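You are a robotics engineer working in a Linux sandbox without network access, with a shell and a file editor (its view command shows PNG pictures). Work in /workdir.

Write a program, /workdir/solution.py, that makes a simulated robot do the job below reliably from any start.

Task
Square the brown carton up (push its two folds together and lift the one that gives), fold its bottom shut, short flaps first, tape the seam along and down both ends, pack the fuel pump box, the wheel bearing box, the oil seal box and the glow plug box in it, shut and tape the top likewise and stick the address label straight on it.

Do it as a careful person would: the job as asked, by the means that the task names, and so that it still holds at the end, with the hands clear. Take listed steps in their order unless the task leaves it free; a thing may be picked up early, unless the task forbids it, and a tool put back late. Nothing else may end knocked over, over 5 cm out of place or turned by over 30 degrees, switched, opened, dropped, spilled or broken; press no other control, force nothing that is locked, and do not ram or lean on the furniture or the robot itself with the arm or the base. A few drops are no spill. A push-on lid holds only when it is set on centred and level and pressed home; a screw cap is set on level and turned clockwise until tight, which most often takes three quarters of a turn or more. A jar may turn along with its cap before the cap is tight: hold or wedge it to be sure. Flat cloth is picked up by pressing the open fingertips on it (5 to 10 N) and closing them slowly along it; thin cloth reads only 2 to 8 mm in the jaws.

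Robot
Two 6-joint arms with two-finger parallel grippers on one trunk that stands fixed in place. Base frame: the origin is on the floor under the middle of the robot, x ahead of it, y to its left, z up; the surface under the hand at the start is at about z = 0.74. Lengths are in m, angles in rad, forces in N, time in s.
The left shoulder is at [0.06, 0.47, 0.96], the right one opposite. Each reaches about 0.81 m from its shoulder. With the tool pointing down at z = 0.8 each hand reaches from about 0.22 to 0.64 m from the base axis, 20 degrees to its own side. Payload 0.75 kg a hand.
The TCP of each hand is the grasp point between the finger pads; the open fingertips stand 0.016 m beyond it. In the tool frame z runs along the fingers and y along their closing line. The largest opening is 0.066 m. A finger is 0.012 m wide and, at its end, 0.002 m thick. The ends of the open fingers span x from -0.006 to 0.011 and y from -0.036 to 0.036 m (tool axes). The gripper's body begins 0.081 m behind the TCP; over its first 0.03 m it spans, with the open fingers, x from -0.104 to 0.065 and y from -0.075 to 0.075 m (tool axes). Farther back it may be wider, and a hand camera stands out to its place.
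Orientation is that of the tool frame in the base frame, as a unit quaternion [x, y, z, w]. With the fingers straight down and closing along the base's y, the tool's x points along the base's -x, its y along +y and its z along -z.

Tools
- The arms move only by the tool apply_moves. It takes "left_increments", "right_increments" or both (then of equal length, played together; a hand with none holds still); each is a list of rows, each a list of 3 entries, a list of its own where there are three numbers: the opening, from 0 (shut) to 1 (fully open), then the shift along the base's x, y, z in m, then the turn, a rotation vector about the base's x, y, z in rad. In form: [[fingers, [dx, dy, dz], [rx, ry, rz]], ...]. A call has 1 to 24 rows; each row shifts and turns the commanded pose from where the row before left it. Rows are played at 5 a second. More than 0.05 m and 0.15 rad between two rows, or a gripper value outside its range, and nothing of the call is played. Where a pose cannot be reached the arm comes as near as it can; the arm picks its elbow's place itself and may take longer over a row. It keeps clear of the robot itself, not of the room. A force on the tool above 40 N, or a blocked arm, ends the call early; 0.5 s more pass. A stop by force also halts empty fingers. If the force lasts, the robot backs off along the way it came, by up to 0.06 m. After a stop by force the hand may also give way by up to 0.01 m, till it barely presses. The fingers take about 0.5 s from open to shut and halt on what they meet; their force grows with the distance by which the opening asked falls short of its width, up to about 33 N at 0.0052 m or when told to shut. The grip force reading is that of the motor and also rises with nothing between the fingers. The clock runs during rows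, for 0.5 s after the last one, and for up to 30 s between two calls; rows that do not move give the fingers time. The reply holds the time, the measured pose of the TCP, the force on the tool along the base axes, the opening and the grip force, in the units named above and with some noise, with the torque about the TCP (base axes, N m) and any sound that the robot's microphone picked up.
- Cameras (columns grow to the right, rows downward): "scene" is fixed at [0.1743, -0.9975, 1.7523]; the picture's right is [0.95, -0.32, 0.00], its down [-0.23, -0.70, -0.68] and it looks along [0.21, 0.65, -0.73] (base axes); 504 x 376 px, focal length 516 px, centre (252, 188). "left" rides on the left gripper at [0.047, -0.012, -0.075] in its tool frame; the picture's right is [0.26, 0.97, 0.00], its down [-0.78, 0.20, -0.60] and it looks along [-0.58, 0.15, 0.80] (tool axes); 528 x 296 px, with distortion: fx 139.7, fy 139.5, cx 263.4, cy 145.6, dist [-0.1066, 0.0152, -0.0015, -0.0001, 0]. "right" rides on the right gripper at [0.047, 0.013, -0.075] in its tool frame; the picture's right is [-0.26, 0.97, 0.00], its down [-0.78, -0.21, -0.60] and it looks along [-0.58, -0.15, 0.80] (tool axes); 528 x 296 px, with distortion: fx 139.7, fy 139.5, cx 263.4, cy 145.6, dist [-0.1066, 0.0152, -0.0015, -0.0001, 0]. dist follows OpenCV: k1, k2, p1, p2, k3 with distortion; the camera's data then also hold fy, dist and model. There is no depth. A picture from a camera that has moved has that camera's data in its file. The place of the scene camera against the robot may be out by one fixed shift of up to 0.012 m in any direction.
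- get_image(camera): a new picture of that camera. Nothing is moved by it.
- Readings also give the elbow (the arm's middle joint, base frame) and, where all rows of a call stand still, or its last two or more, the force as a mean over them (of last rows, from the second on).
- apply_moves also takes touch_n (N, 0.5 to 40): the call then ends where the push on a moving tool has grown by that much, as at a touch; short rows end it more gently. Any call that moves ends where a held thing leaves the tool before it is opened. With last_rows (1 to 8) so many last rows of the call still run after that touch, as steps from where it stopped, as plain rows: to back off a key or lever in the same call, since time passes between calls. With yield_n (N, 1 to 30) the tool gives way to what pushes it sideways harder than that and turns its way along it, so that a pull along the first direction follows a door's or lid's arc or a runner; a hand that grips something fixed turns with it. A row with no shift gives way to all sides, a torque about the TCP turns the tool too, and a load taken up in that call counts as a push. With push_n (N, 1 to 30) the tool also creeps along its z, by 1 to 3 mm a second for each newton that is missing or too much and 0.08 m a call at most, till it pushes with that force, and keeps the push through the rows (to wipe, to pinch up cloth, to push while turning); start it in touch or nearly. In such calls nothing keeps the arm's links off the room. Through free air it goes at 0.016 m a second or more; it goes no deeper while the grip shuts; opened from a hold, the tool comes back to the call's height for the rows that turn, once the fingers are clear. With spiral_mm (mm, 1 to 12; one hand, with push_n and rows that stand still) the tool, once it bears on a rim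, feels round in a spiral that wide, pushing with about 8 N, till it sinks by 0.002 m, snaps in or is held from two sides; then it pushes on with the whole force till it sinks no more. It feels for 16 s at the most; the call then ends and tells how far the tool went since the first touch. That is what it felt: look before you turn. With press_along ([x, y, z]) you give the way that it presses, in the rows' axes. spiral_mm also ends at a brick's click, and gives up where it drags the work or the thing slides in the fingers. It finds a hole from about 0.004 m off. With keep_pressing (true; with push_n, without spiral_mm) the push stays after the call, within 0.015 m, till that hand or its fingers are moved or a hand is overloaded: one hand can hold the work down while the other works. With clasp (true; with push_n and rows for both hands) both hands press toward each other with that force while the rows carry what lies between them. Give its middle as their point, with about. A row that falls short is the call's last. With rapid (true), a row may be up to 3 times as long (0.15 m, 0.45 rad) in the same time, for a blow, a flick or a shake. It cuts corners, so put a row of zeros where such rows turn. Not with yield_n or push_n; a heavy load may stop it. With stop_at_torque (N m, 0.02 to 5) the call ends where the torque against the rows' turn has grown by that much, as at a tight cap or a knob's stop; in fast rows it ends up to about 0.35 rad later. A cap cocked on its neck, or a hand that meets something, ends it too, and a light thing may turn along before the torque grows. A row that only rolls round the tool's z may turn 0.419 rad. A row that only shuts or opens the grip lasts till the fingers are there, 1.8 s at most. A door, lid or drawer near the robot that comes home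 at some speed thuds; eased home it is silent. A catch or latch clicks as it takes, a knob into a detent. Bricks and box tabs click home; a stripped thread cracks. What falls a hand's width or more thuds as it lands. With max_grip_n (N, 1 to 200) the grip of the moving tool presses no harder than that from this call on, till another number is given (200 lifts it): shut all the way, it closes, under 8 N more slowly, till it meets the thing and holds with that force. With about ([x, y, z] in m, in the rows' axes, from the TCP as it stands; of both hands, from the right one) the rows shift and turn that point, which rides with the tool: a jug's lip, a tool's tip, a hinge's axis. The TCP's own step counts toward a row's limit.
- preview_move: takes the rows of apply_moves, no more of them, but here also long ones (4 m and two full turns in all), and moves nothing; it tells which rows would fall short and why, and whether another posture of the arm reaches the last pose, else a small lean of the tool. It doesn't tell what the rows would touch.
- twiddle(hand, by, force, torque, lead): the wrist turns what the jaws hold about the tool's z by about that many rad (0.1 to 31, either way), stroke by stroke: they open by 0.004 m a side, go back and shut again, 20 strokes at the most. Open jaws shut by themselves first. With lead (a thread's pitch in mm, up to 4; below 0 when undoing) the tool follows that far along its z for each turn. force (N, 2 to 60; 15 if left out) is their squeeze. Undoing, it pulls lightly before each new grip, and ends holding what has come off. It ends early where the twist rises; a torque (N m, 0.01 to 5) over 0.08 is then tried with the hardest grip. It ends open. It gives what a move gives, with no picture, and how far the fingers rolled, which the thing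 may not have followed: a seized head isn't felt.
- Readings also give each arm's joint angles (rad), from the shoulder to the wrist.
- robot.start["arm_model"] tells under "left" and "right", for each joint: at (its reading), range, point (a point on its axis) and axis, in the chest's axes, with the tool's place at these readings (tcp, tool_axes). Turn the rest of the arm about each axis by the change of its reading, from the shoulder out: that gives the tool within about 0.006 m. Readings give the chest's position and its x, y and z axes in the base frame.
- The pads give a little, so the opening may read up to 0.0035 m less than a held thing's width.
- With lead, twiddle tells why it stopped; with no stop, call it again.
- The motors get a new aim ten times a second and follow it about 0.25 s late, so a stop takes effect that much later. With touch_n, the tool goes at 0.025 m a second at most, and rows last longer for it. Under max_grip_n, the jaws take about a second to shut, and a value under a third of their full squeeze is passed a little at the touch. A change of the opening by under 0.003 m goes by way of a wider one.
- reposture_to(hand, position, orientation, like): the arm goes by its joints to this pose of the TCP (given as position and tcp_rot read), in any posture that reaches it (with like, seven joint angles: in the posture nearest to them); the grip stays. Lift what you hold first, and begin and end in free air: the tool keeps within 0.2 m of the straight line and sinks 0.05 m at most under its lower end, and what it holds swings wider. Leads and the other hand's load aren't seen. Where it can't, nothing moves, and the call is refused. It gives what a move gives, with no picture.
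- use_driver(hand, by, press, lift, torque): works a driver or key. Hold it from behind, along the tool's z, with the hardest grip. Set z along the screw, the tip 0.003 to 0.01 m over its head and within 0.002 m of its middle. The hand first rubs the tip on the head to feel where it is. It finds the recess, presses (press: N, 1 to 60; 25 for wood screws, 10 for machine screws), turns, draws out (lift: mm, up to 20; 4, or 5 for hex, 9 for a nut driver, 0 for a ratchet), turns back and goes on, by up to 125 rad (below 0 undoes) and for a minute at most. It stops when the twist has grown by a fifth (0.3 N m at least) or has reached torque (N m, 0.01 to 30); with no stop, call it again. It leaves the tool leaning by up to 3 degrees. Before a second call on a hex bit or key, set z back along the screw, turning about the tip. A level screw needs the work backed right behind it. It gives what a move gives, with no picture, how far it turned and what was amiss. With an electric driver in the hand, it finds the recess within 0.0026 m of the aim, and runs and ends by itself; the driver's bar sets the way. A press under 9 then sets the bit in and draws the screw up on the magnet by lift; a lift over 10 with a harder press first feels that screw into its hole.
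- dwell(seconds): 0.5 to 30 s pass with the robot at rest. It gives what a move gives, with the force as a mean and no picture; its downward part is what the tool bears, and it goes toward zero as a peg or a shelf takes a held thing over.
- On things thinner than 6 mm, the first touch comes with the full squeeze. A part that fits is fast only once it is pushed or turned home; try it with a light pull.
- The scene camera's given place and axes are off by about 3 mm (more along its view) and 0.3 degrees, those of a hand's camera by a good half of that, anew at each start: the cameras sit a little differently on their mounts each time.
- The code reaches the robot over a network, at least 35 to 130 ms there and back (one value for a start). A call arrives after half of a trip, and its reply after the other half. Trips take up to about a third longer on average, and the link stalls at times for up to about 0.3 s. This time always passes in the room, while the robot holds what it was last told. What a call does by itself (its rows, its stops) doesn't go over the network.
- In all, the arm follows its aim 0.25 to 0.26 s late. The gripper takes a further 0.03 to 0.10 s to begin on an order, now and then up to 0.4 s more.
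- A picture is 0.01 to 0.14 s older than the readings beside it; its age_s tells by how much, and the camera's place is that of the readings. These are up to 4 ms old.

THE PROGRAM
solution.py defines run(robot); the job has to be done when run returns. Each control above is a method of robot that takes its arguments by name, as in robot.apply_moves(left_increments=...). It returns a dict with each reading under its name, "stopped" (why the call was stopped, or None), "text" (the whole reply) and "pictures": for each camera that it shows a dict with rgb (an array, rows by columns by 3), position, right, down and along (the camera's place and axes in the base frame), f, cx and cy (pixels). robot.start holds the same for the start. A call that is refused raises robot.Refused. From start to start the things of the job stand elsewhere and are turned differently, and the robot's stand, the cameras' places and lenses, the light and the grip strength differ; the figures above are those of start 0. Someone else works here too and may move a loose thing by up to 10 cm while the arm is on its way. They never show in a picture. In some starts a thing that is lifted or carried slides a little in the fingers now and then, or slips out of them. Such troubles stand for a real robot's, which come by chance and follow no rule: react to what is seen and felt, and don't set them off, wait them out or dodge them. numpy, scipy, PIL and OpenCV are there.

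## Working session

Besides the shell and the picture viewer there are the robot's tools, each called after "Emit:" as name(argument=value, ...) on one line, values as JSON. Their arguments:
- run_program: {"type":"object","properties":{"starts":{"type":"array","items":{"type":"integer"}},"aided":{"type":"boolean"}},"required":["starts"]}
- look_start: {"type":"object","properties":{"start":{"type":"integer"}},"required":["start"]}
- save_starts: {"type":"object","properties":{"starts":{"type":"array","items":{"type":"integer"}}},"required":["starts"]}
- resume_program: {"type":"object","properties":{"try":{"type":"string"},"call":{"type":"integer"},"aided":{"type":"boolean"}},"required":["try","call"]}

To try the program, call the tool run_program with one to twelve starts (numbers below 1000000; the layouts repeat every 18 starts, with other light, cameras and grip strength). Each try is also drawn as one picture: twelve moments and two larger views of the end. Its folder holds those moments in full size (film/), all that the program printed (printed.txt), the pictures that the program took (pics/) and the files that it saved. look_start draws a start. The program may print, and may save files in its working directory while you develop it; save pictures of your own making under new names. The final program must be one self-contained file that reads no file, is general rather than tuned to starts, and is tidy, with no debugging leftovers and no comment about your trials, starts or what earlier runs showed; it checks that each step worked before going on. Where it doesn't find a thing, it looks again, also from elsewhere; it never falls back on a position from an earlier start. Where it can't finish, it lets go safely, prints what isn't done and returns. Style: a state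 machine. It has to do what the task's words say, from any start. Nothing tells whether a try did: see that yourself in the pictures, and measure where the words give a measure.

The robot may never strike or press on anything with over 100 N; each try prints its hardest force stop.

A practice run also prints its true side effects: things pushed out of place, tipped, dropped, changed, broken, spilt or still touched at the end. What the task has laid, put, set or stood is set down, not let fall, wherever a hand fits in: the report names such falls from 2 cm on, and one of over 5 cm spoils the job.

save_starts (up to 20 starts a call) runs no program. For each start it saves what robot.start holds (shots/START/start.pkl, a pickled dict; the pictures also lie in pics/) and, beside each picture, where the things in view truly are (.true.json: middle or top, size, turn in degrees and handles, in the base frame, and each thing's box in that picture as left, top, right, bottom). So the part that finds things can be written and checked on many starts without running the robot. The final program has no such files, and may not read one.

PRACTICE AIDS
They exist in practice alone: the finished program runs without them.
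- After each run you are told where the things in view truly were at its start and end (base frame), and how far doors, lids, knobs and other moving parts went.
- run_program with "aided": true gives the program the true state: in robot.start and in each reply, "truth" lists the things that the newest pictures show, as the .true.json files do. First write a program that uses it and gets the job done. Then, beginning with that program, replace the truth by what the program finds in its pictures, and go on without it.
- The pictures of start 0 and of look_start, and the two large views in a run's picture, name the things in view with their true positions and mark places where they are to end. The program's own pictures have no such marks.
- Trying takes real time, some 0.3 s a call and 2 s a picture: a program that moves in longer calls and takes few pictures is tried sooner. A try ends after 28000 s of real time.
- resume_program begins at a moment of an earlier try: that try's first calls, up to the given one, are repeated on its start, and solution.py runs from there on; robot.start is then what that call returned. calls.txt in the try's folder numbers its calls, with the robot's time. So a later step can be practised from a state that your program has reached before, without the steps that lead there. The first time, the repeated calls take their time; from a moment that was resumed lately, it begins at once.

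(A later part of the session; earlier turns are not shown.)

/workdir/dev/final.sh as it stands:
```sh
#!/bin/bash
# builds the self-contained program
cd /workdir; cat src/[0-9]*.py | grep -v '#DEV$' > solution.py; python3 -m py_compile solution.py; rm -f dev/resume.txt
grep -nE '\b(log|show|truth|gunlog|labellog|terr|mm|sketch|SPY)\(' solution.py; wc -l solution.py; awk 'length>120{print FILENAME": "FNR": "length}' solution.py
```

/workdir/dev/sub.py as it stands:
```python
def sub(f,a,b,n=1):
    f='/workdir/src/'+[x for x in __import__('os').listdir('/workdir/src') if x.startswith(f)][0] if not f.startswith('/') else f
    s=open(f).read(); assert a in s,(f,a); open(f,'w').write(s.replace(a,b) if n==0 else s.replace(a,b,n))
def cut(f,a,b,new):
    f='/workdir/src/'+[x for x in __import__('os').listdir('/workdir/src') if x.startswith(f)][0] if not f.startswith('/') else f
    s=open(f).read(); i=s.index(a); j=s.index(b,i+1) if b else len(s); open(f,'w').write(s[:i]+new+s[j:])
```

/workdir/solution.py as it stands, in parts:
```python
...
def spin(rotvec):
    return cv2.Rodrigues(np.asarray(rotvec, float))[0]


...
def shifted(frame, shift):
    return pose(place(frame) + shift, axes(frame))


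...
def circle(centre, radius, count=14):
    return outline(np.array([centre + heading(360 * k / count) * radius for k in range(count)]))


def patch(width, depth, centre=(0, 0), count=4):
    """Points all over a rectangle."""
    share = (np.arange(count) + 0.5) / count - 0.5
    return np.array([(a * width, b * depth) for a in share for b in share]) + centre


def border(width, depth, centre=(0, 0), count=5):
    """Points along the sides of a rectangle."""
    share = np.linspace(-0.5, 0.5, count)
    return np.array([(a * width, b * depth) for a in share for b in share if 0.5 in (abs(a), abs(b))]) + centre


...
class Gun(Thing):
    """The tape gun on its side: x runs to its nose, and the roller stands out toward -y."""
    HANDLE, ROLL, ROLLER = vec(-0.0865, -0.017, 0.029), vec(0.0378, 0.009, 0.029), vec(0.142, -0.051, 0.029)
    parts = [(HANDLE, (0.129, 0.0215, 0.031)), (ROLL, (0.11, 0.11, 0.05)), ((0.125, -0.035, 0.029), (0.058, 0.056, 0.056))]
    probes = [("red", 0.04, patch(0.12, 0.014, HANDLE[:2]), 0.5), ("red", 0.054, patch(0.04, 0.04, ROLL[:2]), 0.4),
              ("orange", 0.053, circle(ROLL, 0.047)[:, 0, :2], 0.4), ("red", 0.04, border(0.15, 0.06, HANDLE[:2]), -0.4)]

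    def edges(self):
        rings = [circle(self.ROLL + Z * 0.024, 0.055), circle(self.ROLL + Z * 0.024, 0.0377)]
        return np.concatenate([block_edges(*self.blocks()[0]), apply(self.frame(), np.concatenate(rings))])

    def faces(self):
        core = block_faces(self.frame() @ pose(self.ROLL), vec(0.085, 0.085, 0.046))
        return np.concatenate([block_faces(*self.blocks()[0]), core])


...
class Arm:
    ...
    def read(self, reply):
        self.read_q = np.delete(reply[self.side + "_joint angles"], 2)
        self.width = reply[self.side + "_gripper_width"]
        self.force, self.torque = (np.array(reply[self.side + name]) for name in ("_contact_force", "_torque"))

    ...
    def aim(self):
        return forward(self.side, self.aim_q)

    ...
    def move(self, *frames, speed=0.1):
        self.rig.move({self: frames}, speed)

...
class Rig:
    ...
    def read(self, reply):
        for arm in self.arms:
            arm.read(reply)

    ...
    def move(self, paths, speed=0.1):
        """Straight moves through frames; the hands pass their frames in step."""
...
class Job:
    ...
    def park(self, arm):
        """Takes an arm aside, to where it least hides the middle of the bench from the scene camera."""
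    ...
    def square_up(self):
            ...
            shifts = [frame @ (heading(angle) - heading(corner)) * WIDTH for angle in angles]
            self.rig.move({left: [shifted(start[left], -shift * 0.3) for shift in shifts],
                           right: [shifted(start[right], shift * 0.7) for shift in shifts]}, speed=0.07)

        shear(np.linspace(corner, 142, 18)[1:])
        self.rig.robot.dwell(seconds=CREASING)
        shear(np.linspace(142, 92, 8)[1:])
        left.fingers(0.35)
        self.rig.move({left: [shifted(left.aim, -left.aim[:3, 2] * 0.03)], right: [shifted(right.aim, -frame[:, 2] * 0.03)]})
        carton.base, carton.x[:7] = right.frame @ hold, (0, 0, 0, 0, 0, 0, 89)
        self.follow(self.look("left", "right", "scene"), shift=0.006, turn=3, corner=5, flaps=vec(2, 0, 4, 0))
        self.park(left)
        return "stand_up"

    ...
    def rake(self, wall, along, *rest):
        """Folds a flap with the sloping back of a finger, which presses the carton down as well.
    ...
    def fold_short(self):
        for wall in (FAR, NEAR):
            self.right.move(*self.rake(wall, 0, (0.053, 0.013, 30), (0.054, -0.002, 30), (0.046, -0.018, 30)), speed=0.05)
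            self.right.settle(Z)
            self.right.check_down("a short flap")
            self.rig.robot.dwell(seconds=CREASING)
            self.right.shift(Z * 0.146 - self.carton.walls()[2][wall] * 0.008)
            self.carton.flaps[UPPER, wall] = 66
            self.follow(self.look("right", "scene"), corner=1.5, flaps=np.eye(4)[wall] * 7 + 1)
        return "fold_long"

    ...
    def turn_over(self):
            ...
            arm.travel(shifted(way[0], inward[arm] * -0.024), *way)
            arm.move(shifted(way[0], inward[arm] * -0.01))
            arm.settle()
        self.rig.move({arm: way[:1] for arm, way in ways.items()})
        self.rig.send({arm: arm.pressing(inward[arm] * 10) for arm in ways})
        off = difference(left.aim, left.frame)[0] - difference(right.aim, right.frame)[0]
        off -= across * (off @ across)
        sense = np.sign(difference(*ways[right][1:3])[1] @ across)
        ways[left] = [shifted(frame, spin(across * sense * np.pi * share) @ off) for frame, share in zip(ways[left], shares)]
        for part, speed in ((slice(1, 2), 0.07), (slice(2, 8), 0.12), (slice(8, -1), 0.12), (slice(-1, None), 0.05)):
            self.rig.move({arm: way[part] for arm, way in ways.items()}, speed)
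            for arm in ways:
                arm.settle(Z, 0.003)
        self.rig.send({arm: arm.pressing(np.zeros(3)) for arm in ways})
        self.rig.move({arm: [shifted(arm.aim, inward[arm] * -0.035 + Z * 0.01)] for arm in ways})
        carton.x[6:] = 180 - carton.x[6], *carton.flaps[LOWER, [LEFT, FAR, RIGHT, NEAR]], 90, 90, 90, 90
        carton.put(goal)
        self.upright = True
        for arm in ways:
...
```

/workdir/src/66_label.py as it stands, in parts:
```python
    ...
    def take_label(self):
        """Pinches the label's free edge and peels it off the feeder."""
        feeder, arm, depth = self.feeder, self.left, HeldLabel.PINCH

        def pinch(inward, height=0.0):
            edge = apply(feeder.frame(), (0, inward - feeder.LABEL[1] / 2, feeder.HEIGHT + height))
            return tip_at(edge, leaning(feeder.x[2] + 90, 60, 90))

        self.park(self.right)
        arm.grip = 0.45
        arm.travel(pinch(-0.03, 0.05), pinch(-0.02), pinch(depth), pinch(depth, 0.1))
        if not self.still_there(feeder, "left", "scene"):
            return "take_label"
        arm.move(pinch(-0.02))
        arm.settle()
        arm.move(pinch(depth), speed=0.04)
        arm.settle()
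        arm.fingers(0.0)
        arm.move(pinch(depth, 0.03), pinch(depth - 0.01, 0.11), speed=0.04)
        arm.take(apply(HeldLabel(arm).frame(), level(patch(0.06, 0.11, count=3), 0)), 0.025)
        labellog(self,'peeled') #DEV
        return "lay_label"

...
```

View /workdir/v/t.png

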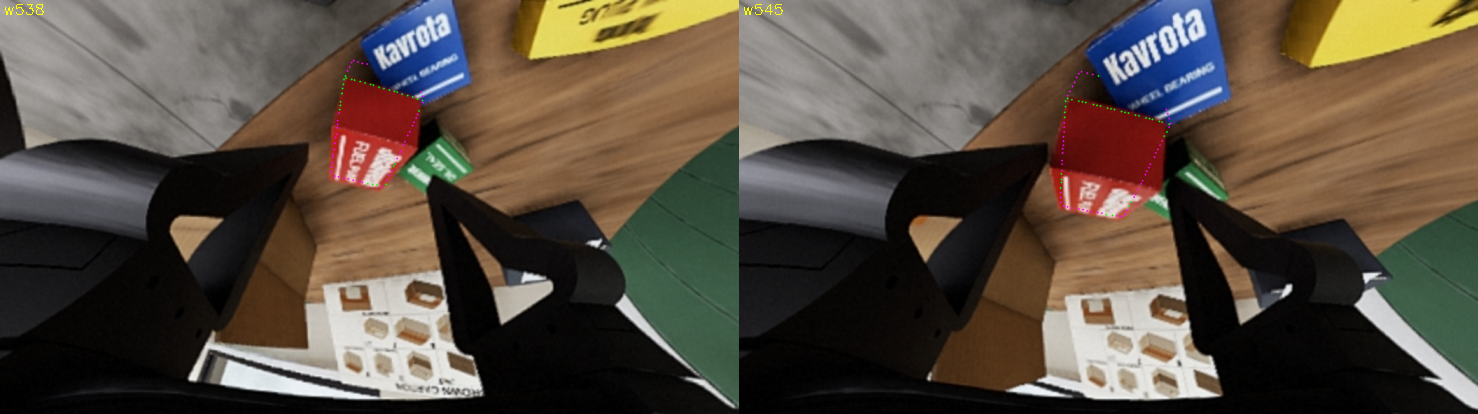

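```bash
cd /workdir; cat > /tmp/e.py <<'E'
exec(open('/workdir/dev/sub.py').read())
sub('40','''    parts = [(HANDLE, (0.129, 0.0215, 0.031)), (ROLL, (0.11, 0.11, 0.05)), ((0.125, -0.035, 0.029), (0.058, 0.056, 0.056))]
    probes = [("red", 0.04, patch(0.12, 0.014, HANDLE[:2]), 0.5), ("red", 0.054, patch(0.04, 0.04, ROLL[:2]), 0.4),
              ("orange", 0.053, circle(ROLL, 0.047)[:, 0, :2], 0.4), ("red", 0.04, border(0.15, 0.06, HANDLE[:2]), -0.4)]
''','''    parts = [(HANDLE, (0.129, 0.0215, 0.031)), (ROLL, (0.11, 0.11, 0.05)),
             ((0.125, -0.035, 0.029), (0.058, 0.056, 0.056))]
    probes = [("red", 0.04, patch(0.12, 0.014, HANDLE[:2]), 0.5),
              ("red", 0.054, patch(0.04, 0.04, ROLL[:2]), 0.4),
              ("orange", 0.053, circle(ROLL, 0.047)[:, 0, :2], 0.4),
              ("red", 0.04, border(0.15, 0.06, HANDLE[:2]), -0.4)]
''')
sub('61','''        self.rig.move({left: [shifted(left.aim, -left.aim[:3, 2] * 0.03)], right: [shifted(right.aim, -frame[:, 2] * 0.03)]})
''','''        self.rig.move({left: [shifted(left.aim, -left.aim[:3, 2] * 0.03)],
                       right: [shifted(right.aim, -frame[:, 2] * 0.03)]})
''')
sub('62','''            self.right.move(*self.rake(wall, 0, (0.053, 0.013, 30), (0.054, -0.002, 30), (0.046, -0.018, 30)), speed=0.05)
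''','''            way = self.rake(wall, 0, (0.053, 0.013, 30), (0.054, -0.002, 30), (0.046, -0.018, 30))
            self.right.move(*way, speed=0.05)
''')
sub('64','''        ways[left] = [shifted(frame, spin(across * sense * np.pi * share) @ off) for frame, share in zip(ways[left], shares)]
''','''        ways[left] = [shifted(frame, spin(across * sense * np.pi * share) @ off)
                      for frame, share in zip(ways[left], shares)]
''')
sub('66','''        self.park(self.right)
        return "done"
''','''        self.park(self.right)
        return "done"

''')
E
python3 /tmp/e.py; dev/final.sh; python3 -m pyflakes solution.py 2>/dev/null; tail -c 200 src/66_label.py
```

```text
2260 solution.py
ound or abs(wrap(label.x[2] - azimuth(carton.frame()[:3, 0]), 90)) > 6:
            raise Trouble("the label does not lie straight on the carton")
        self.park(self.right)
        return "done"
```

Emit:
run_program(starts=[19,21,22,23,24,25,27,28,29,30,31,34], aided=false)

```text
start 19: the program ran to its end; ended at 1199 s after 879 calls; force stops 0; side effects: none; picture: runs/094_start19/film.png
truly, at the start (base frame, m): fuel pump box middle [0.378, 0.225, 0.76], turned -78.0 degrees; brown carton inside top [0.38, -0.127, 0.818], turned -90.0 degrees; wheel bearing box middle [0.574, 0.017, 0.752], turned 171.0 degrees; oil seal box middle [0.428, 0.103, 0.756], turned -112.0 degrees; glow plug box middle [0.301, 0.192, 0.754], turned -104.0 degrees; address label middle [0.56, 0.133, 0.815], turned -90.0 degrees; brown carton front bottom flap middle [0.336, -0.127, 0.742], turned to 0.0 degrees (shut 90.0, open 0.0); brown carton left bottom flap middle [0.34, -0.092, 0.748], turned to 0.0 degrees (shut 90.0, open 0.0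); brown carton left wall middle [0.425, -0.092, 0.748], turned to 2.0 degrees (shut 90.0, open 0.0); brown carton back bottom flap middle [0.336, -0.277, 0.751], turned to 0.0 degrees (shut 90.0, open 0.0); brown carton back wall middle [0.425, -0.277, 0.751], turned to 178.0 degrees (shut 90.0, open 0.0); brown carton front top flap middle [0.514, -0.127, 0.742], turned to 0.0 degrees (shut 90.0, open 0.0); brown carton right bottom flap middle [0.34, -0.312, 0.744], turned to -0.0 degrees (shut 90.0, open 0.0); brown carton left top flap middle [0.51, -0.092, 0.748], turned to 0.0 degrees (shut 90.0, open 0.0); brown carton right wall middle [0.425, -0.312, 0.744], turned to 2.0 degrees (shut 90.0, open 0.0); brown carton back top flap middle [0.514, -0.277, 0.751], turned to 0.0 degrees (shut 90.0, open 0.0)
truly, at the end (base frame, m): brown carton middle [0.424, -0.132, 0.792], turned -30.0 degrees; address label middle [0.397, -0.182, 0.845], turned -120.0 degrees; brown carton right top flap middle [0.452, -0.238, 0.839], turned to 89.7 degrees (shut 90.0, open 0.0); brown carton back top flap middle [0.372, -0.235, 0.843], turned to 89.9 degrees (shut 90.0, open 0.0); brown carton front top flap middle [0.405, -0.165, 0.843], turned to 90.0 degrees (shut 90.0, open 0.0); brown carton right wall middle [0.486, -0.255, 0.792], turned to 87.5 degrees (shut 90.0, open 0.0); brown carton back wall middle [0.353, -0.268, 0.792], turned to 92.5 degrees (shut 90.0, open 0.0); brown carton left top flap middle [0.325, -0.162, 0.839], turned to 89.7 degrees (shut 90.0, open 0.0); red tape gun middle [0.477, -0.545, 0.769], turned 9.0 degrees; label feeder middle [0.586, 0.133, 0.777], turned -90.0 degrees; brown carton left wall middle [0.291, -0.144, 0.792], turned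 to 87.5 degrees (shut 90.0, open 0.0)
truly, parts that move: brown carton front bottom flap turns from 90 (shut) to 0 (open) degrees: 0 at the start, -5.8 to 90.4 on the way, 90 at the end; brown carton left bottom flap turns from 90 (shut) to 0 (open) degrees: 0 at the start, -0.5 to 118 on the way, 89.7 at the end; brown carton left wall turns from 90 (shut) to 0 (open) degrees: 2 at the start, 2 to 135 on the way, 87.5 at the end; brown carton back bottom flap turns from 90 (shut) to 0 (open) degrees: 0 at the start, -27.8 to 90.3 on the way, 90 at the end; brown carton back wall turns from 90 (shut) to 0 (open) degrees: 178 at the start, 45 to 178 on the way, 92.5 at the end; brown carton front top flap turns from 90 (shut) to 0 (open) degrees: 0 at the start, -35.6 to 90.4 on the way, 90 at the end; brown carton right bottom flap turns from 90 (shut) to 0 (open) degrees: -0 at the start, -0 to 113 on the way, 89.7 at the end; brown carton left top flap turns from 90 (shut) to 0 (open) degrees: 0 at the start, -1 to 110.6 on the way, 89.7 at the end

start 21: the program ran to its end; ended at 1331 s after 926 calls; force stops 0; side effects: none; picture: runs/094_start21/film.png
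truly, at the start (base frame, m): brown carton middle [0.497, -0.151, 0.742], turned -119.0 degrees; fuel pump box middle [0.51, 0.195, 0.76], turned -82.0 degrees; brown carton inside top [0.458, -0.129, 0.818], turned -119.0 degrees; wheel bearing box middle [0.407, 0.069, 0.752], turned -130.0 degrees; oil seal box middle [0.516, 0.066, 0.756], turned -12.0 degrees; glow plug box middle [0.351, 0.204, 0.754], turned 145.0 degrees; address label middle [0.633, 0.178, 0.815], turned -110.0 degrees; brown carton back bottom flap middle [0.347, -0.239, 0.751], turned to 0.0 degrees (shut 90.0, open 0.0); brown carton back wall middle [0.425, -0.282, 0.751], turned to 178.0 degrees (shut 90.0, open 0.0); brown carton front bottom flap middle [0.419, -0.108, 0.742], turned to 0.0 degrees (shut 90.0, open 0.0); brown carton left bottom flap middle [0.439, -0.079, 0.748], turned to 0.0 degrees (shut 90.0, open 0.0); brown carton left wall middle [0.514, -0.12, 0.748], turned to 2.0 degrees (shut 90.0, open 0.0); brown carton back top flap middle [0.503, -0.325, 0.751], turned to 0.0 degrees (shut 90.0, open 0.0); brown carton front top flap middle [0.575, -0.193, 0.742], turned to 0.0 degrees (shut 90.0, open 0.0); brown carton left top flap middle [0.588, -0.16, 0.748], turned to 0.0 degrees (shut 90.0, open 0.0); red tape gun middle [0.52, -0.477, 0.769], turned 15.0 degrees
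truly, at the end (base frame, m): brown carton middle [0.432, -0.124, 0.792], turned -27.0 degrees; address label middle [0.414, -0.174, 0.845], turned -118.0 degrees; brown carton back top flap middle [0.386, -0.23, 0.843], turned to 90.1 degrees (shut 90.0, open 0.0); brown carton left top flap middle [0.335, -0.159, 0.839], turned to 89.9 degrees (shut 90.0, open 0.0); brown carton front top flap middle [0.415, -0.158, 0.843], turned to 90.2 degrees (shut 90.0, open 0.0); brown carton back wall middle [0.368, -0.264, 0.792], turned to 92.5 degrees (shut 90.0, open 0.0); brown carton left wall middle [0.301, -0.143, 0.792], turned to 87.5 degrees (shut 90.0, open 0.0); red tape gun middle [0.53, -0.478, 0.769], turned 13.0 degrees
truly, parts that move: brown carton back bottom flap turns from 90 (shut) to 0 (open) degrees: 0 at the start, -23 to 90.3 on the way, 90 at the end; brown carton back wall turns from 90 (shut) to 0 (open) degrees: 178 at the start, 45 to 178 on the way, 92.5 at the end; brown carton front bottom flap turns from 90 (shut) to 0 (open) degrees: 0 at the start, -6.3 to 90.4 on the way, 90 at the end; brown carton left bottom flap turns from 90 (shut) to 0 (open) degrees: 0 at the start, 0 to 121.7 on the way, 89.7 at the end; brown carton left wall turns from 90 (shut) to 0 (open) degrees: 2 at the start, 2 to 135 on the way, 87.5 at the end; brown carton back top flap turns from 90 (shut) to 0 (open) degrees: 0 at the start, -45.8 to 90.3 on the way, 90.1 at the end; brown carton front top flap turns from 90 (shut) to 0 (open) degrees: 0 at the start, -35.1 to 90.4 on the way, 90.2 at the end; brown carton left top flap turns from 90 (shut) to 0 (open) degrees: 0 at the start, -1.3 to 110.7 on the way, 89.9 at the end
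pack: a move was cut short (stopped in row 11 (left hand): the held thing left the tool; the commanded pose is now the measured one)

start 22: the program ran to its end; ended at 1249 s after 860 calls; force stops 0; side effects: none; picture: runs/094_start22/film.png
truly, at the start (base frame, m): brown carton middle [0.475, -0.177, 0.742], turned -90.0 degrees; fuel pump box middle [0.499, 0.108, 0.76], turned -65.0 degrees; brown carton inside top [0.43, -0.177, 0.818], turned -90.0 degrees; wheel bearing box middle [0.361, -0.005, 0.752], turned 19.0 degrees; oil seal box middle [0.504, -0.023, 0.756], turned 6.0 degrees; glow plug box middle [0.37, 0.138, 0.754], turned -94.0 degrees; address label middle [0.61, 0.083, 0.815], turned -90.0 degrees; brown carton back bottom flap middle [0.386, -0.327, 0.751], turned to 0.0 degrees (shut 90.0, open 0.0); brown carton front bottom flap middle [0.386, -0.177, 0.742], turned to 0.0 degrees (shut 90.0, open 0.0); brown carton left bottom flap middle [0.39, -0.142, 0.748], turned to 0.0 degrees (shut 90.0, open 0.0); brown carton back wall middle [0.475, -0.327, 0.751], turned to 178.0 degrees (shut 90.0, open 0.0); brown carton left wall middle [0.475, -0.142, 0.748], turned to 2.0 degrees (shut 90.0, open 0.0); brown carton back top flap middle [0.564, -0.327, 0.751], turned to 0.0 degrees (shut 90.0, open 0.0); brown carton front top flap middle [0.564, -0.177, 0.742], turned to 0.0 degrees (shut 90.0, open 0.0); brown carton left top flap middle [0.56, -0.142, 0.748], turned to 0.0 degrees (shut 90.0, open 0.0)
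truly, at the end (base frame, m): brown carton middle [0.453, -0.155, 0.792], turned -29.0 degrees; address label middle [0.418, -0.197, 0.845], turned -120.0 degrees; red tape gun middle [0.525, -0.594, 0.769], turned 10.0 degrees; brown carton back wall middle [0.384, -0.292, 0.792], turned to 92.6 degrees (shut 90.0, open 0.0); label feeder middle [0.636, 0.083, 0.777], turned -90.0 degrees; brown carton back top flap middle [0.403, -0.259, 0.843], turned to 90.0 degrees (shut 90.0, open 0.0); brown carton right top flap middle [0.482, -0.261, 0.839], turned to 89.8 degrees (shut 90.0, open 0.0)
truly, parts that move: brown carton back bottom flap turns from 90 (shut) to 0 (open) degrees: 0 at the start, -18.9 to 90.3 on the way, 90 at the end; brown carton front bottom flap turns from 90 (shut) to 0 (open) degrees: 0 at the start, -4.6 to 90.3 on the way, 90 at the end; brown carton left bottom flap turns from 90 (shut) to 0 (open) degrees: 0 at the start, 0 to 125.9 on the way, 89.7 at the end; brown carton back wall turns from 90 (shut) to 0 (open) degrees: 178 at the start, 45 to 178 on the way, 92.6 at the end; brown carton left wall turns from 90 (shut) to 0 (open) degrees: 2 at the start, 2 to 135 on the way, 87.4 at the end; brown carton back top flap turns from 90 (shut) to 0 (open) degrees: 0 at the start, -45.6 to 90.3 on the way, 90 at the end; brown carton front top flap turns from 90 (shut) to 0 (open) degrees: 0 at the start, -35.6 to 90.4 on the way, 90.1 at the end; brown carton left top flap turns from 90 (shut) to 0 (open) degrees: 0 at the start, -0.8 to 110.7 on the way, 89.8 at the end

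start 23: the program ran to its end; ended at 1200 s after 876 calls; force stops 1, the hardest at 49 N; side effects: none; picture: runs/094_start23/film.png
truly, at the start (base frame, m): fuel pump box middle [0.428, 0.136, 0.76], turned -9.0 degrees; brown carton inside top [0.38, -0.227, 0.818], turned -90.0 degrees; wheel bearing box middle [0.529, -0.08, 0.752], turned -93.0 degrees; oil seal box middle [0.429, -0.041, 0.756], turned -59.0 degrees; glow plug box middle [0.442, 0.051, 0.754], turned 169.0 degrees; address label middle [0.56, 0.033, 0.815], turned -90.0 degrees; brown carton back bottom flap middle [0.336, -0.377, 0.751], turned to 0.0 degrees (shut 90.0, open 0.0); brown carton back wall middle [0.425, -0.377, 0.751], turned to 178.0 degrees (shut 90.0, open 0.0); brown carton front bottom flap middle [0.336, -0.227, 0.742], turned to 0.0 degrees (shut 90.0, open 0.0); brown carton right bottom flap middle [0.34, -0.412, 0.744], turned to -0.0 degrees (shut 90.0, open 0.0); brown carton left bottom flap middle [0.34, -0.192, 0.748], turned to 0.0 degrees (shut 90.0, open 0.0); brown carton right wall middle [0.425, -0.412, 0.744], turned to 2.0 degrees (shut 90.0, open 0.0); brown carton left wall middle [0.425, -0.192, 0.748], turned to 2.0 degrees (shut 90.0, open 0.0); label feeder middle [0.586, 0.033, 0.777], turned -90.0 degrees; brown carton back top flap middle [0.514, -0.377, 0.751], turned to 0.0 degrees (shut 90.0, open 0.0); brown carton front top flap middle [0.514, -0.227, 0.742], turned to 0.0 degrees (shut 90.0, open 0.0)
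truly, at the end (base frame, m): brown carton middle [0.407, -0.138, 0.792], turned -30.0 degrees; address label middle [0.389, -0.191, 0.845], turned -121.0 degrees; brown carton back top flap middle [0.356, -0.242, 0.843], turned to 89.9 degrees (shut 90.0, open 0.0); brown carton right top flap middle [0.436, -0.244, 0.839], turned to 89.7 degrees (shut 90.0, open 0.0); brown carton front top flap middle [0.389, -0.171, 0.843], turned to 89.9 degrees (shut 90.0, open 0.0); brown carton left top flap middle [0.309, -0.169, 0.839], turned to 89.7 degrees (shut 90.0, open 0.0); brown carton back wall middle [0.337, -0.275, 0.792], turned to 92.6 degrees (shut 90.0, open 0.0); brown carton left wall middle [0.275, -0.152, 0.792], turned to 87.4 degrees (shut 90.0, open 0.0); label feeder middle [0.586, 0.033, 0.777], turned -90.0 degrees
truly, parts that move: brown carton back bottom flap turns from 90 (shut) to 0 (open) degrees: 0 at the start, -18.7 to 90.3 on the way, 90 at the end; brown carton back wall turns from 90 (shut) to 0 (open) degrees: 178 at the start, 45 to 178 on the way, 92.6 at the end; brown carton front bottom flap turns from 90 (shut) to 0 (open) degrees: 0 at the start, -4.8 to 90.4 on the way, 90 at the end; brown carton right bottom flap turns from 90 (shut) to 0 (open) degrees: -0 at the start, -0 to 113.2 on the way, 89.7 at the end; brown carton left bottom flap turns from 90 (shut) to 0 (open) degrees: 0 at the start, 0 to 117 on the way, 89.7 at the end; brown carton right wall turns from 90 (shut) to 0 (open) degrees: 2 at the start, 2 to 135 on the way, 87.4 at the end; brown carton left wall turns from 90 (shut) to 0 (open) degrees: 2 at the start, 2 to 135 on the way, 87.4 at the end; brown carton back top flap turns from 90 (shut) to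 0 (open) degrees: 0 at the start, -45.6 to 90.3 on the way, 89.9 at the end
pack: a move was cut short (stopped in row 1 (right hand): the force on the tool passed its limit at 49 N (the readings are from after the stop); the commanded pose is now the measured one)

start 24: the program ran to its end; ended at 1415 s after 958 calls; force stops 0; side effects: none; picture: runs/094_start24/film.png
truly, at the start (base frame, m): fuel pump box middle [0.494, 0.2, 0.76], turned -114.0 degrees; brown carton inside top [0.432, -0.158, 0.818], turned -83.0 degrees; wheel bearing box middle [0.39, 0.116, 0.752], turned -63.0 degrees; oil seal box middle [0.478, 0.039, 0.756], turned 173.0 degrees; glow plug box middle [0.392, 0.223, 0.754], turned 106.0 degrees; address label middle [0.6, 0.175, 0.815], turned -97.0 degrees; label feeder middle [0.625, 0.172, 0.777], turned -97.0 degrees; brown carton left bottom flap middle [0.387, -0.129, 0.748], turned to 0.0 degrees (shut 90.0, open 0.0); brown carton front bottom flap middle [0.388, -0.164, 0.742], turned to 0.0 degrees (shut 90.0, open 0.0); brown carton left wall middle [0.471, -0.118, 0.748], turned to 2.0 degrees (shut 90.0, open 0.0); brown carton left top flap middle [0.556, -0.107, 0.748], turned to 0.0 degrees (shut 90.0, open 0.0); brown carton back bottom flap middle [0.406, -0.313, 0.751], turned to 0.0 degrees (shut 90.0, open 0.0); brown carton front top flap middle [0.564, -0.142, 0.742], turned to 0.0 degrees (shut 90.0, open 0.0); brown carton back wall middle [0.495, -0.301, 0.751], turned to 178.0 degrees (shut 90.0, open 0.0)
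truly, at the end (base frame, m): brown carton middle [0.449, -0.137, 0.792], turned -31.0 degrees; address label middle [0.425, -0.185, 0.845], turned -121.0 degrees; label feeder middle [0.625, 0.172, 0.777], turned -97.0 degrees; red tape gun middle [0.57, -0.552, 0.769], turned 9.0 degrees; brown carton back wall middle [0.377, -0.273, 0.792], turned to 92.5 degrees (shut 90.0, open 0.0); brown carton back top flap middle [0.396, -0.24, 0.843], turned to 90.2 degrees (shut 90.0, open 0.0); folded blue t-shirt middle [0.509, -0.897, 0.769], turned -89.0 degrees; folded blue t-shirt middle [0.526, -0.892, 0.749], turned -91.0 degrees
truly, parts that move: brown carton left bottom flap turns from 90 (shut) to 0 (open) degrees: 0 at the start, 0 to 117.6 on the way, 89.7 at the end; brown carton front bottom flap turns from 90 (shut) to 0 (open) degrees: 0 at the start, -5.5 to 90.4 on the way, 90 at the end; brown carton left wall turns from 90 (shut) to 0 (open) degrees: 2 at the start, 2 to 135 on the way, 87.5 at the end; brown carton left top flap turns from 90 (shut) to 0 (open) degrees: 0 at the start, -1.1 to 110.7 on the way, 90 at the end; brown carton back bottom flap turns from 90 (shut) to 0 (open) degrees: 0 at the start, -25.4 to 90.3 on the way, 90 at the end; brown carton front top flap turns from 90 (shut) to 0 (open) degrees: 0 at the start, -35.3 to 90.4 on the way, 90.3 at the end; brown carton back wall turns from 90 (shut) to 0 (open) degrees: 178 at the start, 45 to 178 on the way, 92.5 at the end; brown carton back top flap turns from 90 (shut) to 0 (open) degrees: 0 at the start, -46.1 to 90.3 on the way, 90.2 at the end

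start 25: the program ran to its end; ended at 1161 s after 811 calls; force stops 0; side effects: none; picture: runs/094_start25/film.png
truly, at the start (base frame, m): fuel pump box middle [0.479, 0.196, 0.76], turned 88.0 degrees; brown carton inside top [0.374, -0.138, 0.818], turned -67.0 degrees; wheel bearing box middle [0.303, 0.066, 0.752], turned -91.0 degrees; oil seal box middle [0.476, 0.097, 0.756], turned 156.0 degrees; glow plug box middle [0.396, 0.1, 0.754], turned -90.0 degrees; address label middle [0.589, 0.177, 0.815], turned -89.0 degrees; brown carton left bottom flap middle [0.323, -0.122, 0.748], turned to 0.0 degrees (shut 90.0, open 0.0); brown carton front bottom flap middle [0.333, -0.155, 0.742], turned to 0.0 degrees (shut 90.0, open 0.0); brown carton left wall middle [0.401, -0.089, 0.748], turned to 2.0 degrees (shut 90.0, open 0.0); brown carton back bottom flap middle [0.391, -0.294, 0.751], turned to 0.0 degrees (shut 90.0, open 0.0); brown carton left top flap middle [0.479, -0.056, 0.748], turned to 0.0 degrees (shut 90.0, open 0.0); brown carton front top flap middle [0.497, -0.086, 0.742], turned to 0.0 degrees (shut 90.0, open 0.0); brown carton back wall middle [0.473, -0.259, 0.751], turned to 178.0 degrees (shut 90.0, open 0.0); brown carton back top flap middle [0.555, -0.225, 0.751], turned to 0.0 degrees (shut 90.0, open 0.0)
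truly, at the end (base frame, m): brown carton middle [0.416, -0.135, 0.792], turned -28.0 degrees; address label middle [0.401, -0.18, 0.845], turned -118.0 degrees; label feeder middle [0.615, 0.177, 0.777], turned -89.0 degrees; red tape gun middle [0.506, -0.488, 0.769], turned 11.0 degrees; folded blue t-shirt middle [0.459, -0.897, 0.769], turned -89.0 degrees; folded blue t-shirt middle [0.476, -0.892, 0.749], turned -91.0 degrees; brown carton back wall middle [0.349, -0.273, 0.792], turned to 92.6 degrees (shut 90.0, open 0.0); brown carton back top flap middle [0.367, -0.24, 0.843], turned to 89.9 degrees (shut 90.0, open 0.0)
truly, parts that move: brown carton left bottom flap turns from 90 (shut) to 0 (open) degrees: 0 at the start, 0 to 130.6 on the way, 89.7 at the end; brown carton front bottom flap turns from 90 (shut) to 0 (open) degrees: 0 at the start, -5.4 to 90.4 on the way, 90 at the end; brown carton left wall turns from 90 (shut) to 0 (open) degrees: 2 at the start, 2 to 135 on the way, 87.4 at the end; brown carton back bottom flap turns from 90 (shut) to 0 (open) degrees: 0 at the start, -24.6 to 90.3 on the way, 90 at the end; brown carton left top flap turns from 90 (shut) to 0 (open) degrees: 0 at the start, -0.9 to 110.6 on the way, 89.7 at the end; brown carton front top flap turns from 90 (shut) to 0 (open) degrees: 0 at the start, -35.4 to 90.4 on the way, 90 at the end; brown carton back wall turns from 90 (shut) to 0 (open) degrees: 178 at the start, 45 to 178 on the way, 92.6 at the end; brown carton back top flap turns from 90 (shut) to 0 (open) degrees: 0 at the start, -45.5 to 90.3 on the way, 89.9 at the end

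start 27: the program ran to its end; ended at 1569 s after 1102 calls; force stops 0; side effects: none; picture: runs/094_start27/film.png
truly, at the start (base frame, m): fuel pump box middle [0.417, 0.181, 0.76], turned 72.0 degrees; brown carton inside top [0.356, -0.153, 0.818], turned -85.0 degrees; wheel bearing box middle [0.298, 0.028, 0.752], turned -1.0 degrees; oil seal box middle [0.415, 0.045, 0.756], turned -101.0 degrees; glow plug box middle [0.3, 0.14, 0.754], turned 82.0 degrees; address label middle [0.539, 0.17, 0.815], turned -105.0 degrees; brown carton back wall middle [0.414, -0.298, 0.751], turned to 178.0 degrees (shut 90.0, open 0.0); brown carton back top flap middle [0.503, -0.29, 0.751], turned to 0.0 degrees (shut 90.0, open 0.0); brown carton left wall middle [0.397, -0.114, 0.748], turned to 2.0 degrees (shut 90.0, open 0.0); brown carton back bottom flap middle [0.326, -0.306, 0.751], turned to 0.0 degrees (shut 90.0, open 0.0); brown carton front top flap middle [0.489, -0.141, 0.742], turned to 0.0 degrees (shut 90.0, open 0.0); brown carton left top flap middle [0.481, -0.106, 0.748], turned to 0.0 degrees (shut 90.0, open 0.0); brown carton front bottom flap middle [0.312, -0.157, 0.742], turned to 0.0 degrees (shut 90.0, open 0.0); brown carton left bottom flap middle [0.312, -0.122, 0.748], turned to 0.0 degrees (shut 90.0, open 0.0); leaflet middle [0.676, -0.19, 0.873], turned -81.0 degrees; label feeder middle [0.564, 0.163, 0.777], turned -105.0 degrees
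truly, at the end (base frame, m): brown carton middle [0.42, -0.133, 0.792], turned -31.0 degrees; address label middle [0.4, -0.185, 0.845], turned -123.0 degrees; red tape gun middle [0.44, -0.576, 0.769], turned 16.0 degrees; label feeder middle [0.564, 0.163, 0.777], turned -105.0 degrees; folded blue t-shirt middle [0.409, -0.897, 0.769], turned -89.0 degrees; folded blue t-shirt middle [0.426, -0.892, 0.749], turned -91.0 degrees; brown carton back wall middle [0.348, -0.269, 0.792], turned to 92.5 degrees (shut 90.0, open 0.0); brown carton back top flap middle [0.367, -0.236, 0.843], turned to 90.1 degrees (shut 90.0, open 0.0)
truly, parts that move: brown carton back wall turns from 90 (shut) to 0 (open) degrees: 178 at the start, 45 to 178 on the way, 92.5 at the end; brown carton back top flap turns from 90 (shut) to 0 (open) degrees: 0 at the start, -46 to 90.3 on the way, 90.1 at the end; brown carton left wall turns from 90 (shut) to 0 (open) degrees: 2 at the start, 2 to 135 on the way, 87.5 at the end; brown carton back bottom flap turns from 90 (shut) to 0 (open) degrees: 0 at the start, -28.4 to 90.3 on the way, 90 at the end; brown carton front top flap turns from 90 (shut) to 0 (open) degrees: 0 at the start, -35.5 to 90.4 on the way, 90.2 at the end; brown carton left top flap turns from 90 (shut) to 0 (open) degrees: 0 at the start, -1.3 to 110.6 on the way, 89.9 at the end; brown carton front bottom flap turns from 90 (shut) to 0 (open) degrees: 0 at the start, -5.9 to 90.4 on the way, 90 at the end; brown carton left bottom flap turns from 90 (shut) to 0 (open) degrees: 0 at the start, 0 to 112.7 on the way, 89.7 at the end
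take_gun: a move was cut short (stopped in row 8 (right hand): the held thing left the tool; the commanded pose is now the measured one)
pack: a move was cut short (stopped in row 16 (right hand): the held thing left the tool; the commanded pose is now the measured one)
pack: the fuel pump box is not in the right hand
pack: a move was cut short (stopped in row 4 (left hand): the held thing left the tool; the commanded pose is now the measured one)

start 28: the program ran to its end; ended at 1191 s after 840 calls; force stops 0; side effects: none; picture: runs/094_start28/film.png
truly, at the start (base frame, m): brown carton middle [0.534, -0.192, 0.742], turned -83.0 degrees; fuel pump box middle [0.47, 0.12, 0.76], turned 12.0 degrees; brown carton inside top [0.49, -0.197, 0.818], turned -83.0 degrees; wheel bearing box middle [0.358, -0.015, 0.752], turned -20.0 degrees; oil seal box middle [0.456, 0.023, 0.756], turned 52.0 degrees; glow plug box middle [0.332, 0.099, 0.754], turned 115.0 degrees; address label middle [0.583, 0.069, 0.815], turned -75.0 degrees; brown carton back bottom flap middle [0.465, -0.351, 0.751], turned to 0.0 degrees (shut 90.0, open 0.0); brown carton front bottom flap middle [0.446, -0.203, 0.742], turned to 0.0 degrees (shut 90.0, open 0.0); brown carton left bottom flap middle [0.446, -0.167, 0.748], turned to 0.0 degrees (shut 90.0, open 0.0); brown carton back wall middle [0.553, -0.34, 0.751], turned to 178.0 degrees (shut 90.0, open 0.0); label feeder middle [0.608, 0.075, 0.777], turned -75.0 degrees; brown carton left wall middle [0.53, -0.157, 0.748], turned to 2.0 degrees (shut 90.0, open 0.0); brown carton back top flap middle [0.641, -0.329, 0.751], turned to 0.0 degrees (shut 90.0, open 0.0); brown carton front top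 flap middle [0.623, -0.181, 0.742], turned to 0.0 degrees (shut 90.0, open 0.0); brown carton left top flap middle [0.614, -0.146, 0.748], turned to 0.0 degrees (shut 90.0, open 0.0)
truly, at the end (base frame, m): brown carton middle [0.424, -0.155, 0.792], turned -29.0 degrees; address label middle [0.403, -0.204, 0.845], turned -120.0 degrees; brown carton back top flap middle [0.374, -0.259, 0.843], turned to 90.2 degrees (shut 90.0, open 0.0); brown carton left top flap middle [0.326, -0.187, 0.839], turned to 90.0 degrees (shut 90.0, open 0.0); brown carton front top flap middle [0.405, -0.189, 0.843], turned to 90.3 degrees (shut 90.0, open 0.0); brown carton back wall middle [0.355, -0.293, 0.792], turned to 92.5 degrees (shut 90.0, open 0.0); brown carton left wall middle [0.291, -0.17, 0.792], turned to 87.5 degrees (shut 90.0, open 0.0); label feeder middle [0.608, 0.075, 0.777], turned -75.0 degrees; red tape gun middle [0.517, -0.565, 0.769], turned 2.0 degrees
truly, parts that move: brown carton back bottom flap turns from 90 (shut) to 0 (open) degrees: 0 at the start, -30.3 to 90.3 on the way, 90 at the end; brown carton front bottom flap turns from 90 (shut) to 0 (open) degrees: 0 at the start, -6.7 to 90.4 on the way, 90 at the end; brown carton left bottom flap turns from 90 (shut) to 0 (open) degrees: 0 at the start, 0 to 113 on the way, 89.7 at the end; brown carton back wall turns from 90 (shut) to 0 (open) degrees: 178 at the start, 45 to 178 on the way, 92.5 at the end; brown carton left wall turns from 90 (shut) to 0 (open) degrees: 2 at the start, 2 to 135 on the way, 87.5 at the end; brown carton back top flap turns from 90 (shut) to 0 (open) degrees: 0 at the start, -45.9 to 90.3 on the way, 90.2 at the end; brown carton front top flap turns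 from 90 (shut) to 0 (open) degrees: 0 at the start, -34.9 to 90.4 on the way, 90.3 at the end; brown carton left top flap turns from 90 (shut) to 0 (open) degrees: 0 at the start, -1.3 to 110.6 on the way, 90 at the end

start 29: the program ran to its end; ended at 1317 s after 925 calls; force stops 0; side effects: none; picture: runs/094_start29/film.png
truly, at the start (base frame, m): brown carton middle [0.425, -0.127, 0.742], turned -90.0 degrees; fuel pump box middle [0.316, 0.161, 0.76], turned -22.0 degrees; brown carton inside top [0.38, -0.127, 0.818], turned -90.0 degrees; wheel bearing box middle [0.316, 0.049, 0.752], turned 42.0 degrees; oil seal box middle [0.459, 0.092, 0.756], turned 54.0 degrees; glow plug box middle [0.412, 0.264, 0.754], turned -177.0 degrees; address label middle [0.56, 0.133, 0.815], turned -90.0 degrees; brown carton back bottom flap middle [0.336, -0.277, 0.751], turned to 0.0 degrees (shut 90.0, open 0.0); brown carton back wall middle [0.425, -0.277, 0.751], turned to 178.0 degrees (shut 90.0, open 0.0); brown carton front bottom flap middle [0.336, -0.127, 0.742], turned to 0.0 degrees (shut 90.0, open 0.0); brown carton left bottom flap middle [0.34, -0.092, 0.748], turned to 0.0 degrees (shut 90.0, open 0.0); brown carton left wall middle [0.425, -0.092, 0.748], turned to 2.0 degrees (shut 90.0, open 0.0); brown carton back top flap middle [0.514, -0.277, 0.751], turned to 0.0 degrees (shut 90.0, open 0.0); brown carton front top flap middle [0.514, -0.127, 0.742], turned to 0.0 degrees (shut 90.0, open 0.0); brown carton left top flap middle [0.51, -0.092, 0.748], turned to 0.0 degrees (shut 90.0, open 0.0); label feeder middle [0.586, 0.133, 0.777], turned -90.0 degrees
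truly, at the end (base frame, m): brown carton middle [0.43, -0.132, 0.792], turned -28.0 degrees; address label middle [0.408, -0.182, 0.845], turned -118.0 degrees; brown carton back top flap middle [0.381, -0.237, 0.843], turned to 90.2 degrees (shut 90.0, open 0.0); brown carton front top flap middle [0.412, -0.166, 0.843], turned to 90.3 degrees (shut 90.0, open 0.0); brown carton left top flap middle [0.332, -0.165, 0.839], turned to 90.0 degrees (shut 90.0, open 0.0); brown carton back wall middle [0.362, -0.27, 0.792], turned to 92.6 degrees (shut 90.0, open 0.0); brown carton left wall middle [0.298, -0.148, 0.792], turned to 87.4 degrees (shut 90.0, open 0.0); red tape gun middle [0.475, -0.542, 0.769], turned 10.0 degrees
truly, parts that move: brown carton back bottom flap turns from 90 (shut) to 0 (open) degrees: 0 at the start, -22.7 to 90.3 on the way, 90 at the end; brown carton back wall turns from 90 (shut) to 0 (open) degrees: 178 at the start, 45 to 178 on the way, 92.6 at the end; brown carton front bottom flap turns from 90 (shut) to 0 (open) degrees: 0 at the start, -5 to 90.4 on the way, 90 at the end; brown carton left bottom flap turns from 90 (shut) to 0 (open) degrees: 0 at the start, 0 to 114.9 on the way, 89.7 at the end; brown carton left wall turns from 90 (shut) to 0 (open) degrees: 2 at the start, 2 to 135 on the way, 87.4 at the end; brown carton back top flap turns from 90 (shut) to 0 (open) degrees: 0 at the start, -45.8 to 90.3 on the way, 90.2 at the end; brown carton front top flap turns from 90 (shut) to 0 (open) degrees: 0 at the start, -34.3 to 90.4 on the way, 90.3 at the end; brown carton left top flap turns from 90 (shut) to 0 (open) degrees: 0 at the start, -0.8 to 110.7 on the way, 90 at the end

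start 30: the program ran to its end; ended at 1216 s after 856 calls; force stops 0; side effects: none; picture: runs/094_start30/film.png
truly, at the start (base frame, m): brown carton middle [0.375, -0.18, 0.742], turned -112.0 degrees; fuel pump box middle [0.407, 0.208, 0.76], turned -153.0 degrees; brown carton inside top [0.334, -0.163, 0.818], turned -112.0 degrees; wheel bearing box middle [0.298, 0.024, 0.752], turned -158.0 degrees; oil seal box middle [0.388, 0.034, 0.756], turned -123.0 degrees; glow plug box middle [0.301, 0.192, 0.754], turned 70.0 degrees; address label middle [0.56, 0.119, 0.815], turned -70.0 degrees; brown carton left wall middle [0.388, -0.147, 0.748], turned to 2.0 degrees (shut 90.0, open 0.0); brown carton back wall middle [0.319, -0.319, 0.751], turned to 178.0 degrees (shut 90.0, open 0.0); brown carton left bottom flap middle [0.309, -0.115, 0.748], turned to 0.0 degrees (shut 90.0, open 0.0); brown carton front bottom flap middle [0.293, -0.146, 0.742], turned to 0.0 degrees (shut 90.0, open 0.0); brown carton left top flap middle [0.467, -0.178, 0.748], turned to 0.0 degrees (shut 90.0, open 0.0); brown carton front top flap middle [0.458, -0.213, 0.742], turned to 0.0 degrees (shut 90.0, open 0.0); brown carton back bottom flap middle [0.237, -0.286, 0.751], turned to 0.0 degrees (shut 90.0, open 0.0); brown carton back top flap middle [0.402, -0.352, 0.751], turned to 0.0 degrees (shut 90.0, open 0.0); leaflet middle [0.674, -0.202, 0.873], turned -105.0 degrees
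truly, at the end (base frame, m): brown carton middle [0.392, -0.119, 0.792], turned -29.0 degrees; address label middle [0.371, -0.167, 0.845], turned -119.0 degrees; brown carton back top flap middle [0.341, -0.223, 0.843], turned to 90.2 degrees (shut 90.0, open 0.0); brown carton front top flap middle [0.374, -0.152, 0.843], turned to 90.3 degrees (shut 90.0, open 0.0); brown carton left top flap middle [0.294, -0.151, 0.839], turned to 90.0 degrees (shut 90.0, open 0.0); brown carton back wall middle [0.323, -0.256, 0.792], turned to 92.3 degrees (shut 90.0, open 0.0); brown carton left wall middle [0.259, -0.134, 0.792], turned to 87.7 degrees (shut 90.0, open 0.0); red tape gun middle [0.457, -0.516, 0.769], turned 5.0 degrees; leaflet middle [0.677, -0.202, 0.873], turned -104.0 degrees
truly, parts that move: brown carton left wall turns from 90 (shut) to 0 (open) degrees: 2 at the start, 2 to 135 on the way, 87.7 at the end; brown carton back wall turns from 90 (shut) to 0 (open) degrees: 178 at the start, 45 to 178 on the way, 92.3 at the end; brown carton left bottom flap turns from 90 (shut) to 0 (open) degrees: 0 at the start, 0 to 118.7 on the way, 89.7 at the end; brown carton front bottom flap turns from 90 (shut) to 0 (open) degrees: 0 at the start, -6.5 to 90.4 on the way, 90 at the end; brown carton left top flap turns from 90 (shut) to 0 (open) degrees: 0 at the start, -1.2 to 110.7 on the way, 90 at the end; brown carton front top flap turns from 90 (shut) to 0 (open) degrees: 0 at the start, -34.4 to 90.4 on the way, 90.3 at the end; brown carton back bottom flap turns from 90 (shut) to 0 (open) degrees: 0 at the start, -32.3 to 90.3 on the way, 90 at the end; brown carton back top flap turns from 90 (shut) to 0 (open) degrees: 0 at the start, -46.1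 to 90.3 on the way, 90.2 at the end

start 31: the program ran to its end; ended at 1204 s after 861 calls; force stops 0; side effects: none; picture: runs/094_start31/film.png
truly, at the start (base frame, m): fuel pump box middle [0.505, 0.169, 0.76], turned -177.0 degrees; brown carton inside top [0.43, -0.127, 0.818], turned -90.0 degrees; wheel bearing box middle [0.499, 0.244, 0.752], turned -80.0 degrees; oil seal box middle [0.547, 0.025, 0.756], turned 79.0 degrees; glow plug box middle [0.346, 0.204, 0.754], turned 92.0 degrees; address label middle [0.61, 0.133, 0.815], turned -90.0 degrees; label feeder middle [0.636, 0.133, 0.777], turned -90.0 degrees; brown carton left bottom flap middle [0.39, -0.092, 0.748], turned to 0.0 degrees (shut 90.0, open 0.0); brown carton front bottom flap middle [0.386, -0.127, 0.742], turned to 0.0 degrees (shut 90.0, open 0.0); brown carton left wall middle [0.475, -0.092, 0.748], turned to 2.0 degrees (shut 90.0, open 0.0); brown carton back bottom flap middle [0.386, -0.277, 0.751], turned to 0.0 degrees (shut 90.0, open 0.0); brown carton right bottom flap middle [0.39, -0.312, 0.744], turned to -0.0 degrees (shut 90.0, open 0.0); brown carton left top flap middle [0.56, -0.092, 0.748], turned to 0.0 degrees (shut 90.0, open 0.0); brown carton back wall middle [0.475, -0.277, 0.751], turned to 178.0 degrees (shut 90.0, open 0.0); brown carton right wall middle [0.475, -0.312, 0.744], turned to 2.0 degrees (shut 90.0, open 0.0); brown carton front top flap middle [0.564, -0.127, 0.742], turned to 0.0 degrees (shut 90.0, open 0.0)
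truly, at the end (base frame, m): brown carton middle [0.445, -0.127, 0.792], turned -29.0 degrees; address label middle [0.421, -0.177, 0.845], turned -119.0 degrees; red tape gun middle [0.526, -0.542, 0.769], turned 9.0 degrees; label feeder middle [0.636, 0.133, 0.777], turned -90.0 degrees; brown carton back wall middle [0.377, -0.265, 0.792], turned to 92.5 degrees (shut 90.0, open 0.0); folded blue t-shirt middle [0.509, -0.897, 0.769], turned -89.0 degrees; brown carton back top flap middle [0.395, -0.231, 0.843], turned to 89.8 degrees (shut 90.0, open 0.0); folded blue t-shirt middle [0.526, -0.892, 0.749], turned -91.0 degrees
truly, parts that move: brown carton left bottom flap turns from 90 (shut) to 0 (open) degrees: 0 at the start, 0 to 126 on the way, 89.7 at the end; brown carton front bottom flap turns from 90 (shut) to 0 (open) degrees: 0 at the start, -5.6 to 90.4 on the way, 90 at the end; brown carton left wall turns from 90 (shut) to 0 (open) degrees: 2 at the start, 2 to 135 on the way, 87.5 at the end; brown carton back bottom flap turns from 90 (shut) to 0 (open) degrees: 0 at the start, -26.7 to 90.3 on the way, 90 at the end; brown carton right bottom flap turns from 90 (shut) to 0 (open) degrees: -0 at the start, -0 to 112.3 on the way, 89.7 at the end; brown carton left top flap turns from 90 (shut) to 0 (open) degrees: 0 at the start, -1 to 110.6 on the way, 89.7 at the end; brown carton back wall turns from 90 (shut) to 0 (open) degrees: 178 at the start, 45 to 178 on the way, 92.5 at the end; brown carton right wall turns from 90 (shut) to 0 (open) degrees: 2 at the start, 2 to 135 on the way, 87.5 at the end

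start 34: the program ran to its end; ended at 1312 s after 958 calls; force stops 0; side effects: none; picture: runs/094_start34/film.png
truly, at the start (base frame, m): fuel pump box middle [0.494, 0.179, 0.76], turned -130.0 degrees; brown carton inside top [0.43, -0.077, 0.818], turned -90.0 degrees; wheel bearing box middle [0.329, 0.095, 0.752], turned 90.0 degrees; oil seal box middle [0.417, 0.077, 0.756], turned -160.0 degrees; glow plug box middle [0.358, 0.207, 0.754], turned -109.0 degrees; address label middle [0.61, 0.183, 0.815], turned -90.0 degrees; brown carton back bottom flap middle [0.386, -0.227, 0.751], turned to 0.0 degrees (shut 90.0, open 0.0); brown carton front bottom flap middle [0.386, -0.077, 0.742], turned to 0.0 degrees (shut 90.0, open 0.0); brown carton left bottom flap middle [0.39, -0.042, 0.748], turned to 0.0 degrees (shut 90.0, open 0.0); brown carton right bottom flap middle [0.39, -0.262, 0.744], turned to -0.0 degrees (shut 90.0, open 0.0); brown carton back wall middle [0.475, -0.227, 0.751], turned to 178.0 degrees (shut 90.0, open 0.0); brown carton left wall middle [0.475, -0.042, 0.748], turned to 2.0 degrees (shut 90.0, open 0.0); brown carton right wall middle [0.475, -0.262, 0.744], turned to 2.0 degrees (shut 90.0, open 0.0); brown carton back top flap middle [0.564, -0.227, 0.751], turned to 0.0 degrees (shut 90.0, open 0.0); brown carton front top flap middle [0.564, -0.077, 0.742], turned to 0.0 degrees (shut 90.0, open 0.0); brown carton left top flap middle [0.56, -0.042, 0.748], turned to 0.0 degrees (shut 90.0, open 0.0)
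truly, at the end (base frame, m): brown carton middle [0.438, -0.135, 0.792], turned -29.0 degrees; address label middle [0.418, -0.183, 0.845], turned -119.0 degrees; label feeder middle [0.636, 0.183, 0.777], turned -90.0 degrees; red tape gun middle [0.528, -0.484, 0.769], turned 10.0 degrees; folded blue t-shirt middle [0.509, -0.847, 0.769], turned -89.0 degrees; folded blue t-shirt middle [0.526, -0.842, 0.749], turned -91.0 degrees; brown carton back wall middle [0.368, -0.271, 0.792], turned to 92.5 degrees (shut 90.0, open 0.0); brown carton back top flap middle [0.387, -0.238, 0.843], turned to 90.3 degrees (shut 90.0, open 0.0)
truly, parts that move: brown carton back bottom flap turns from 90 (shut) to 0 (open) degrees: 0 at the start, -27.4 to 90.3 on the way, 90 at the end; brown carton front bottom flap turns from 90 (shut) to 0 (open) degrees: 0 at the start, -7 to 90.4 on the way, 90 at the end; brown carton left bottom flap turns from 90 (shut) to 0 (open) degrees: 0 at the start, 0 to 119.6 on the way, 89.7 at the end; brown carton right bottom flap turns from 90 (shut) to 0 (open) degrees: -0 at the start, -0 to 112.6 on the way, 89.7 at the end; brown carton back wall turns from 90 (shut) to 0 (open) degrees: 178 at the start, 45 to 178 on the way, 92.5 at the end; brown carton left wall turns from 90 (shut) to 0 (open) degrees: 2 at the start, 2 to 135 on the way, 87.5 at the end; brown carton right wall turns from 90 (shut) to 0 (open) degrees: 2 at the start, 2 to 135 on the way, 87.5 at the end; brown carton back top flap turns from 90 (shut) to 0 (open) degrees: 0 at the start, -46.6 to 90.3 on the way, 90.3 at the end
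```

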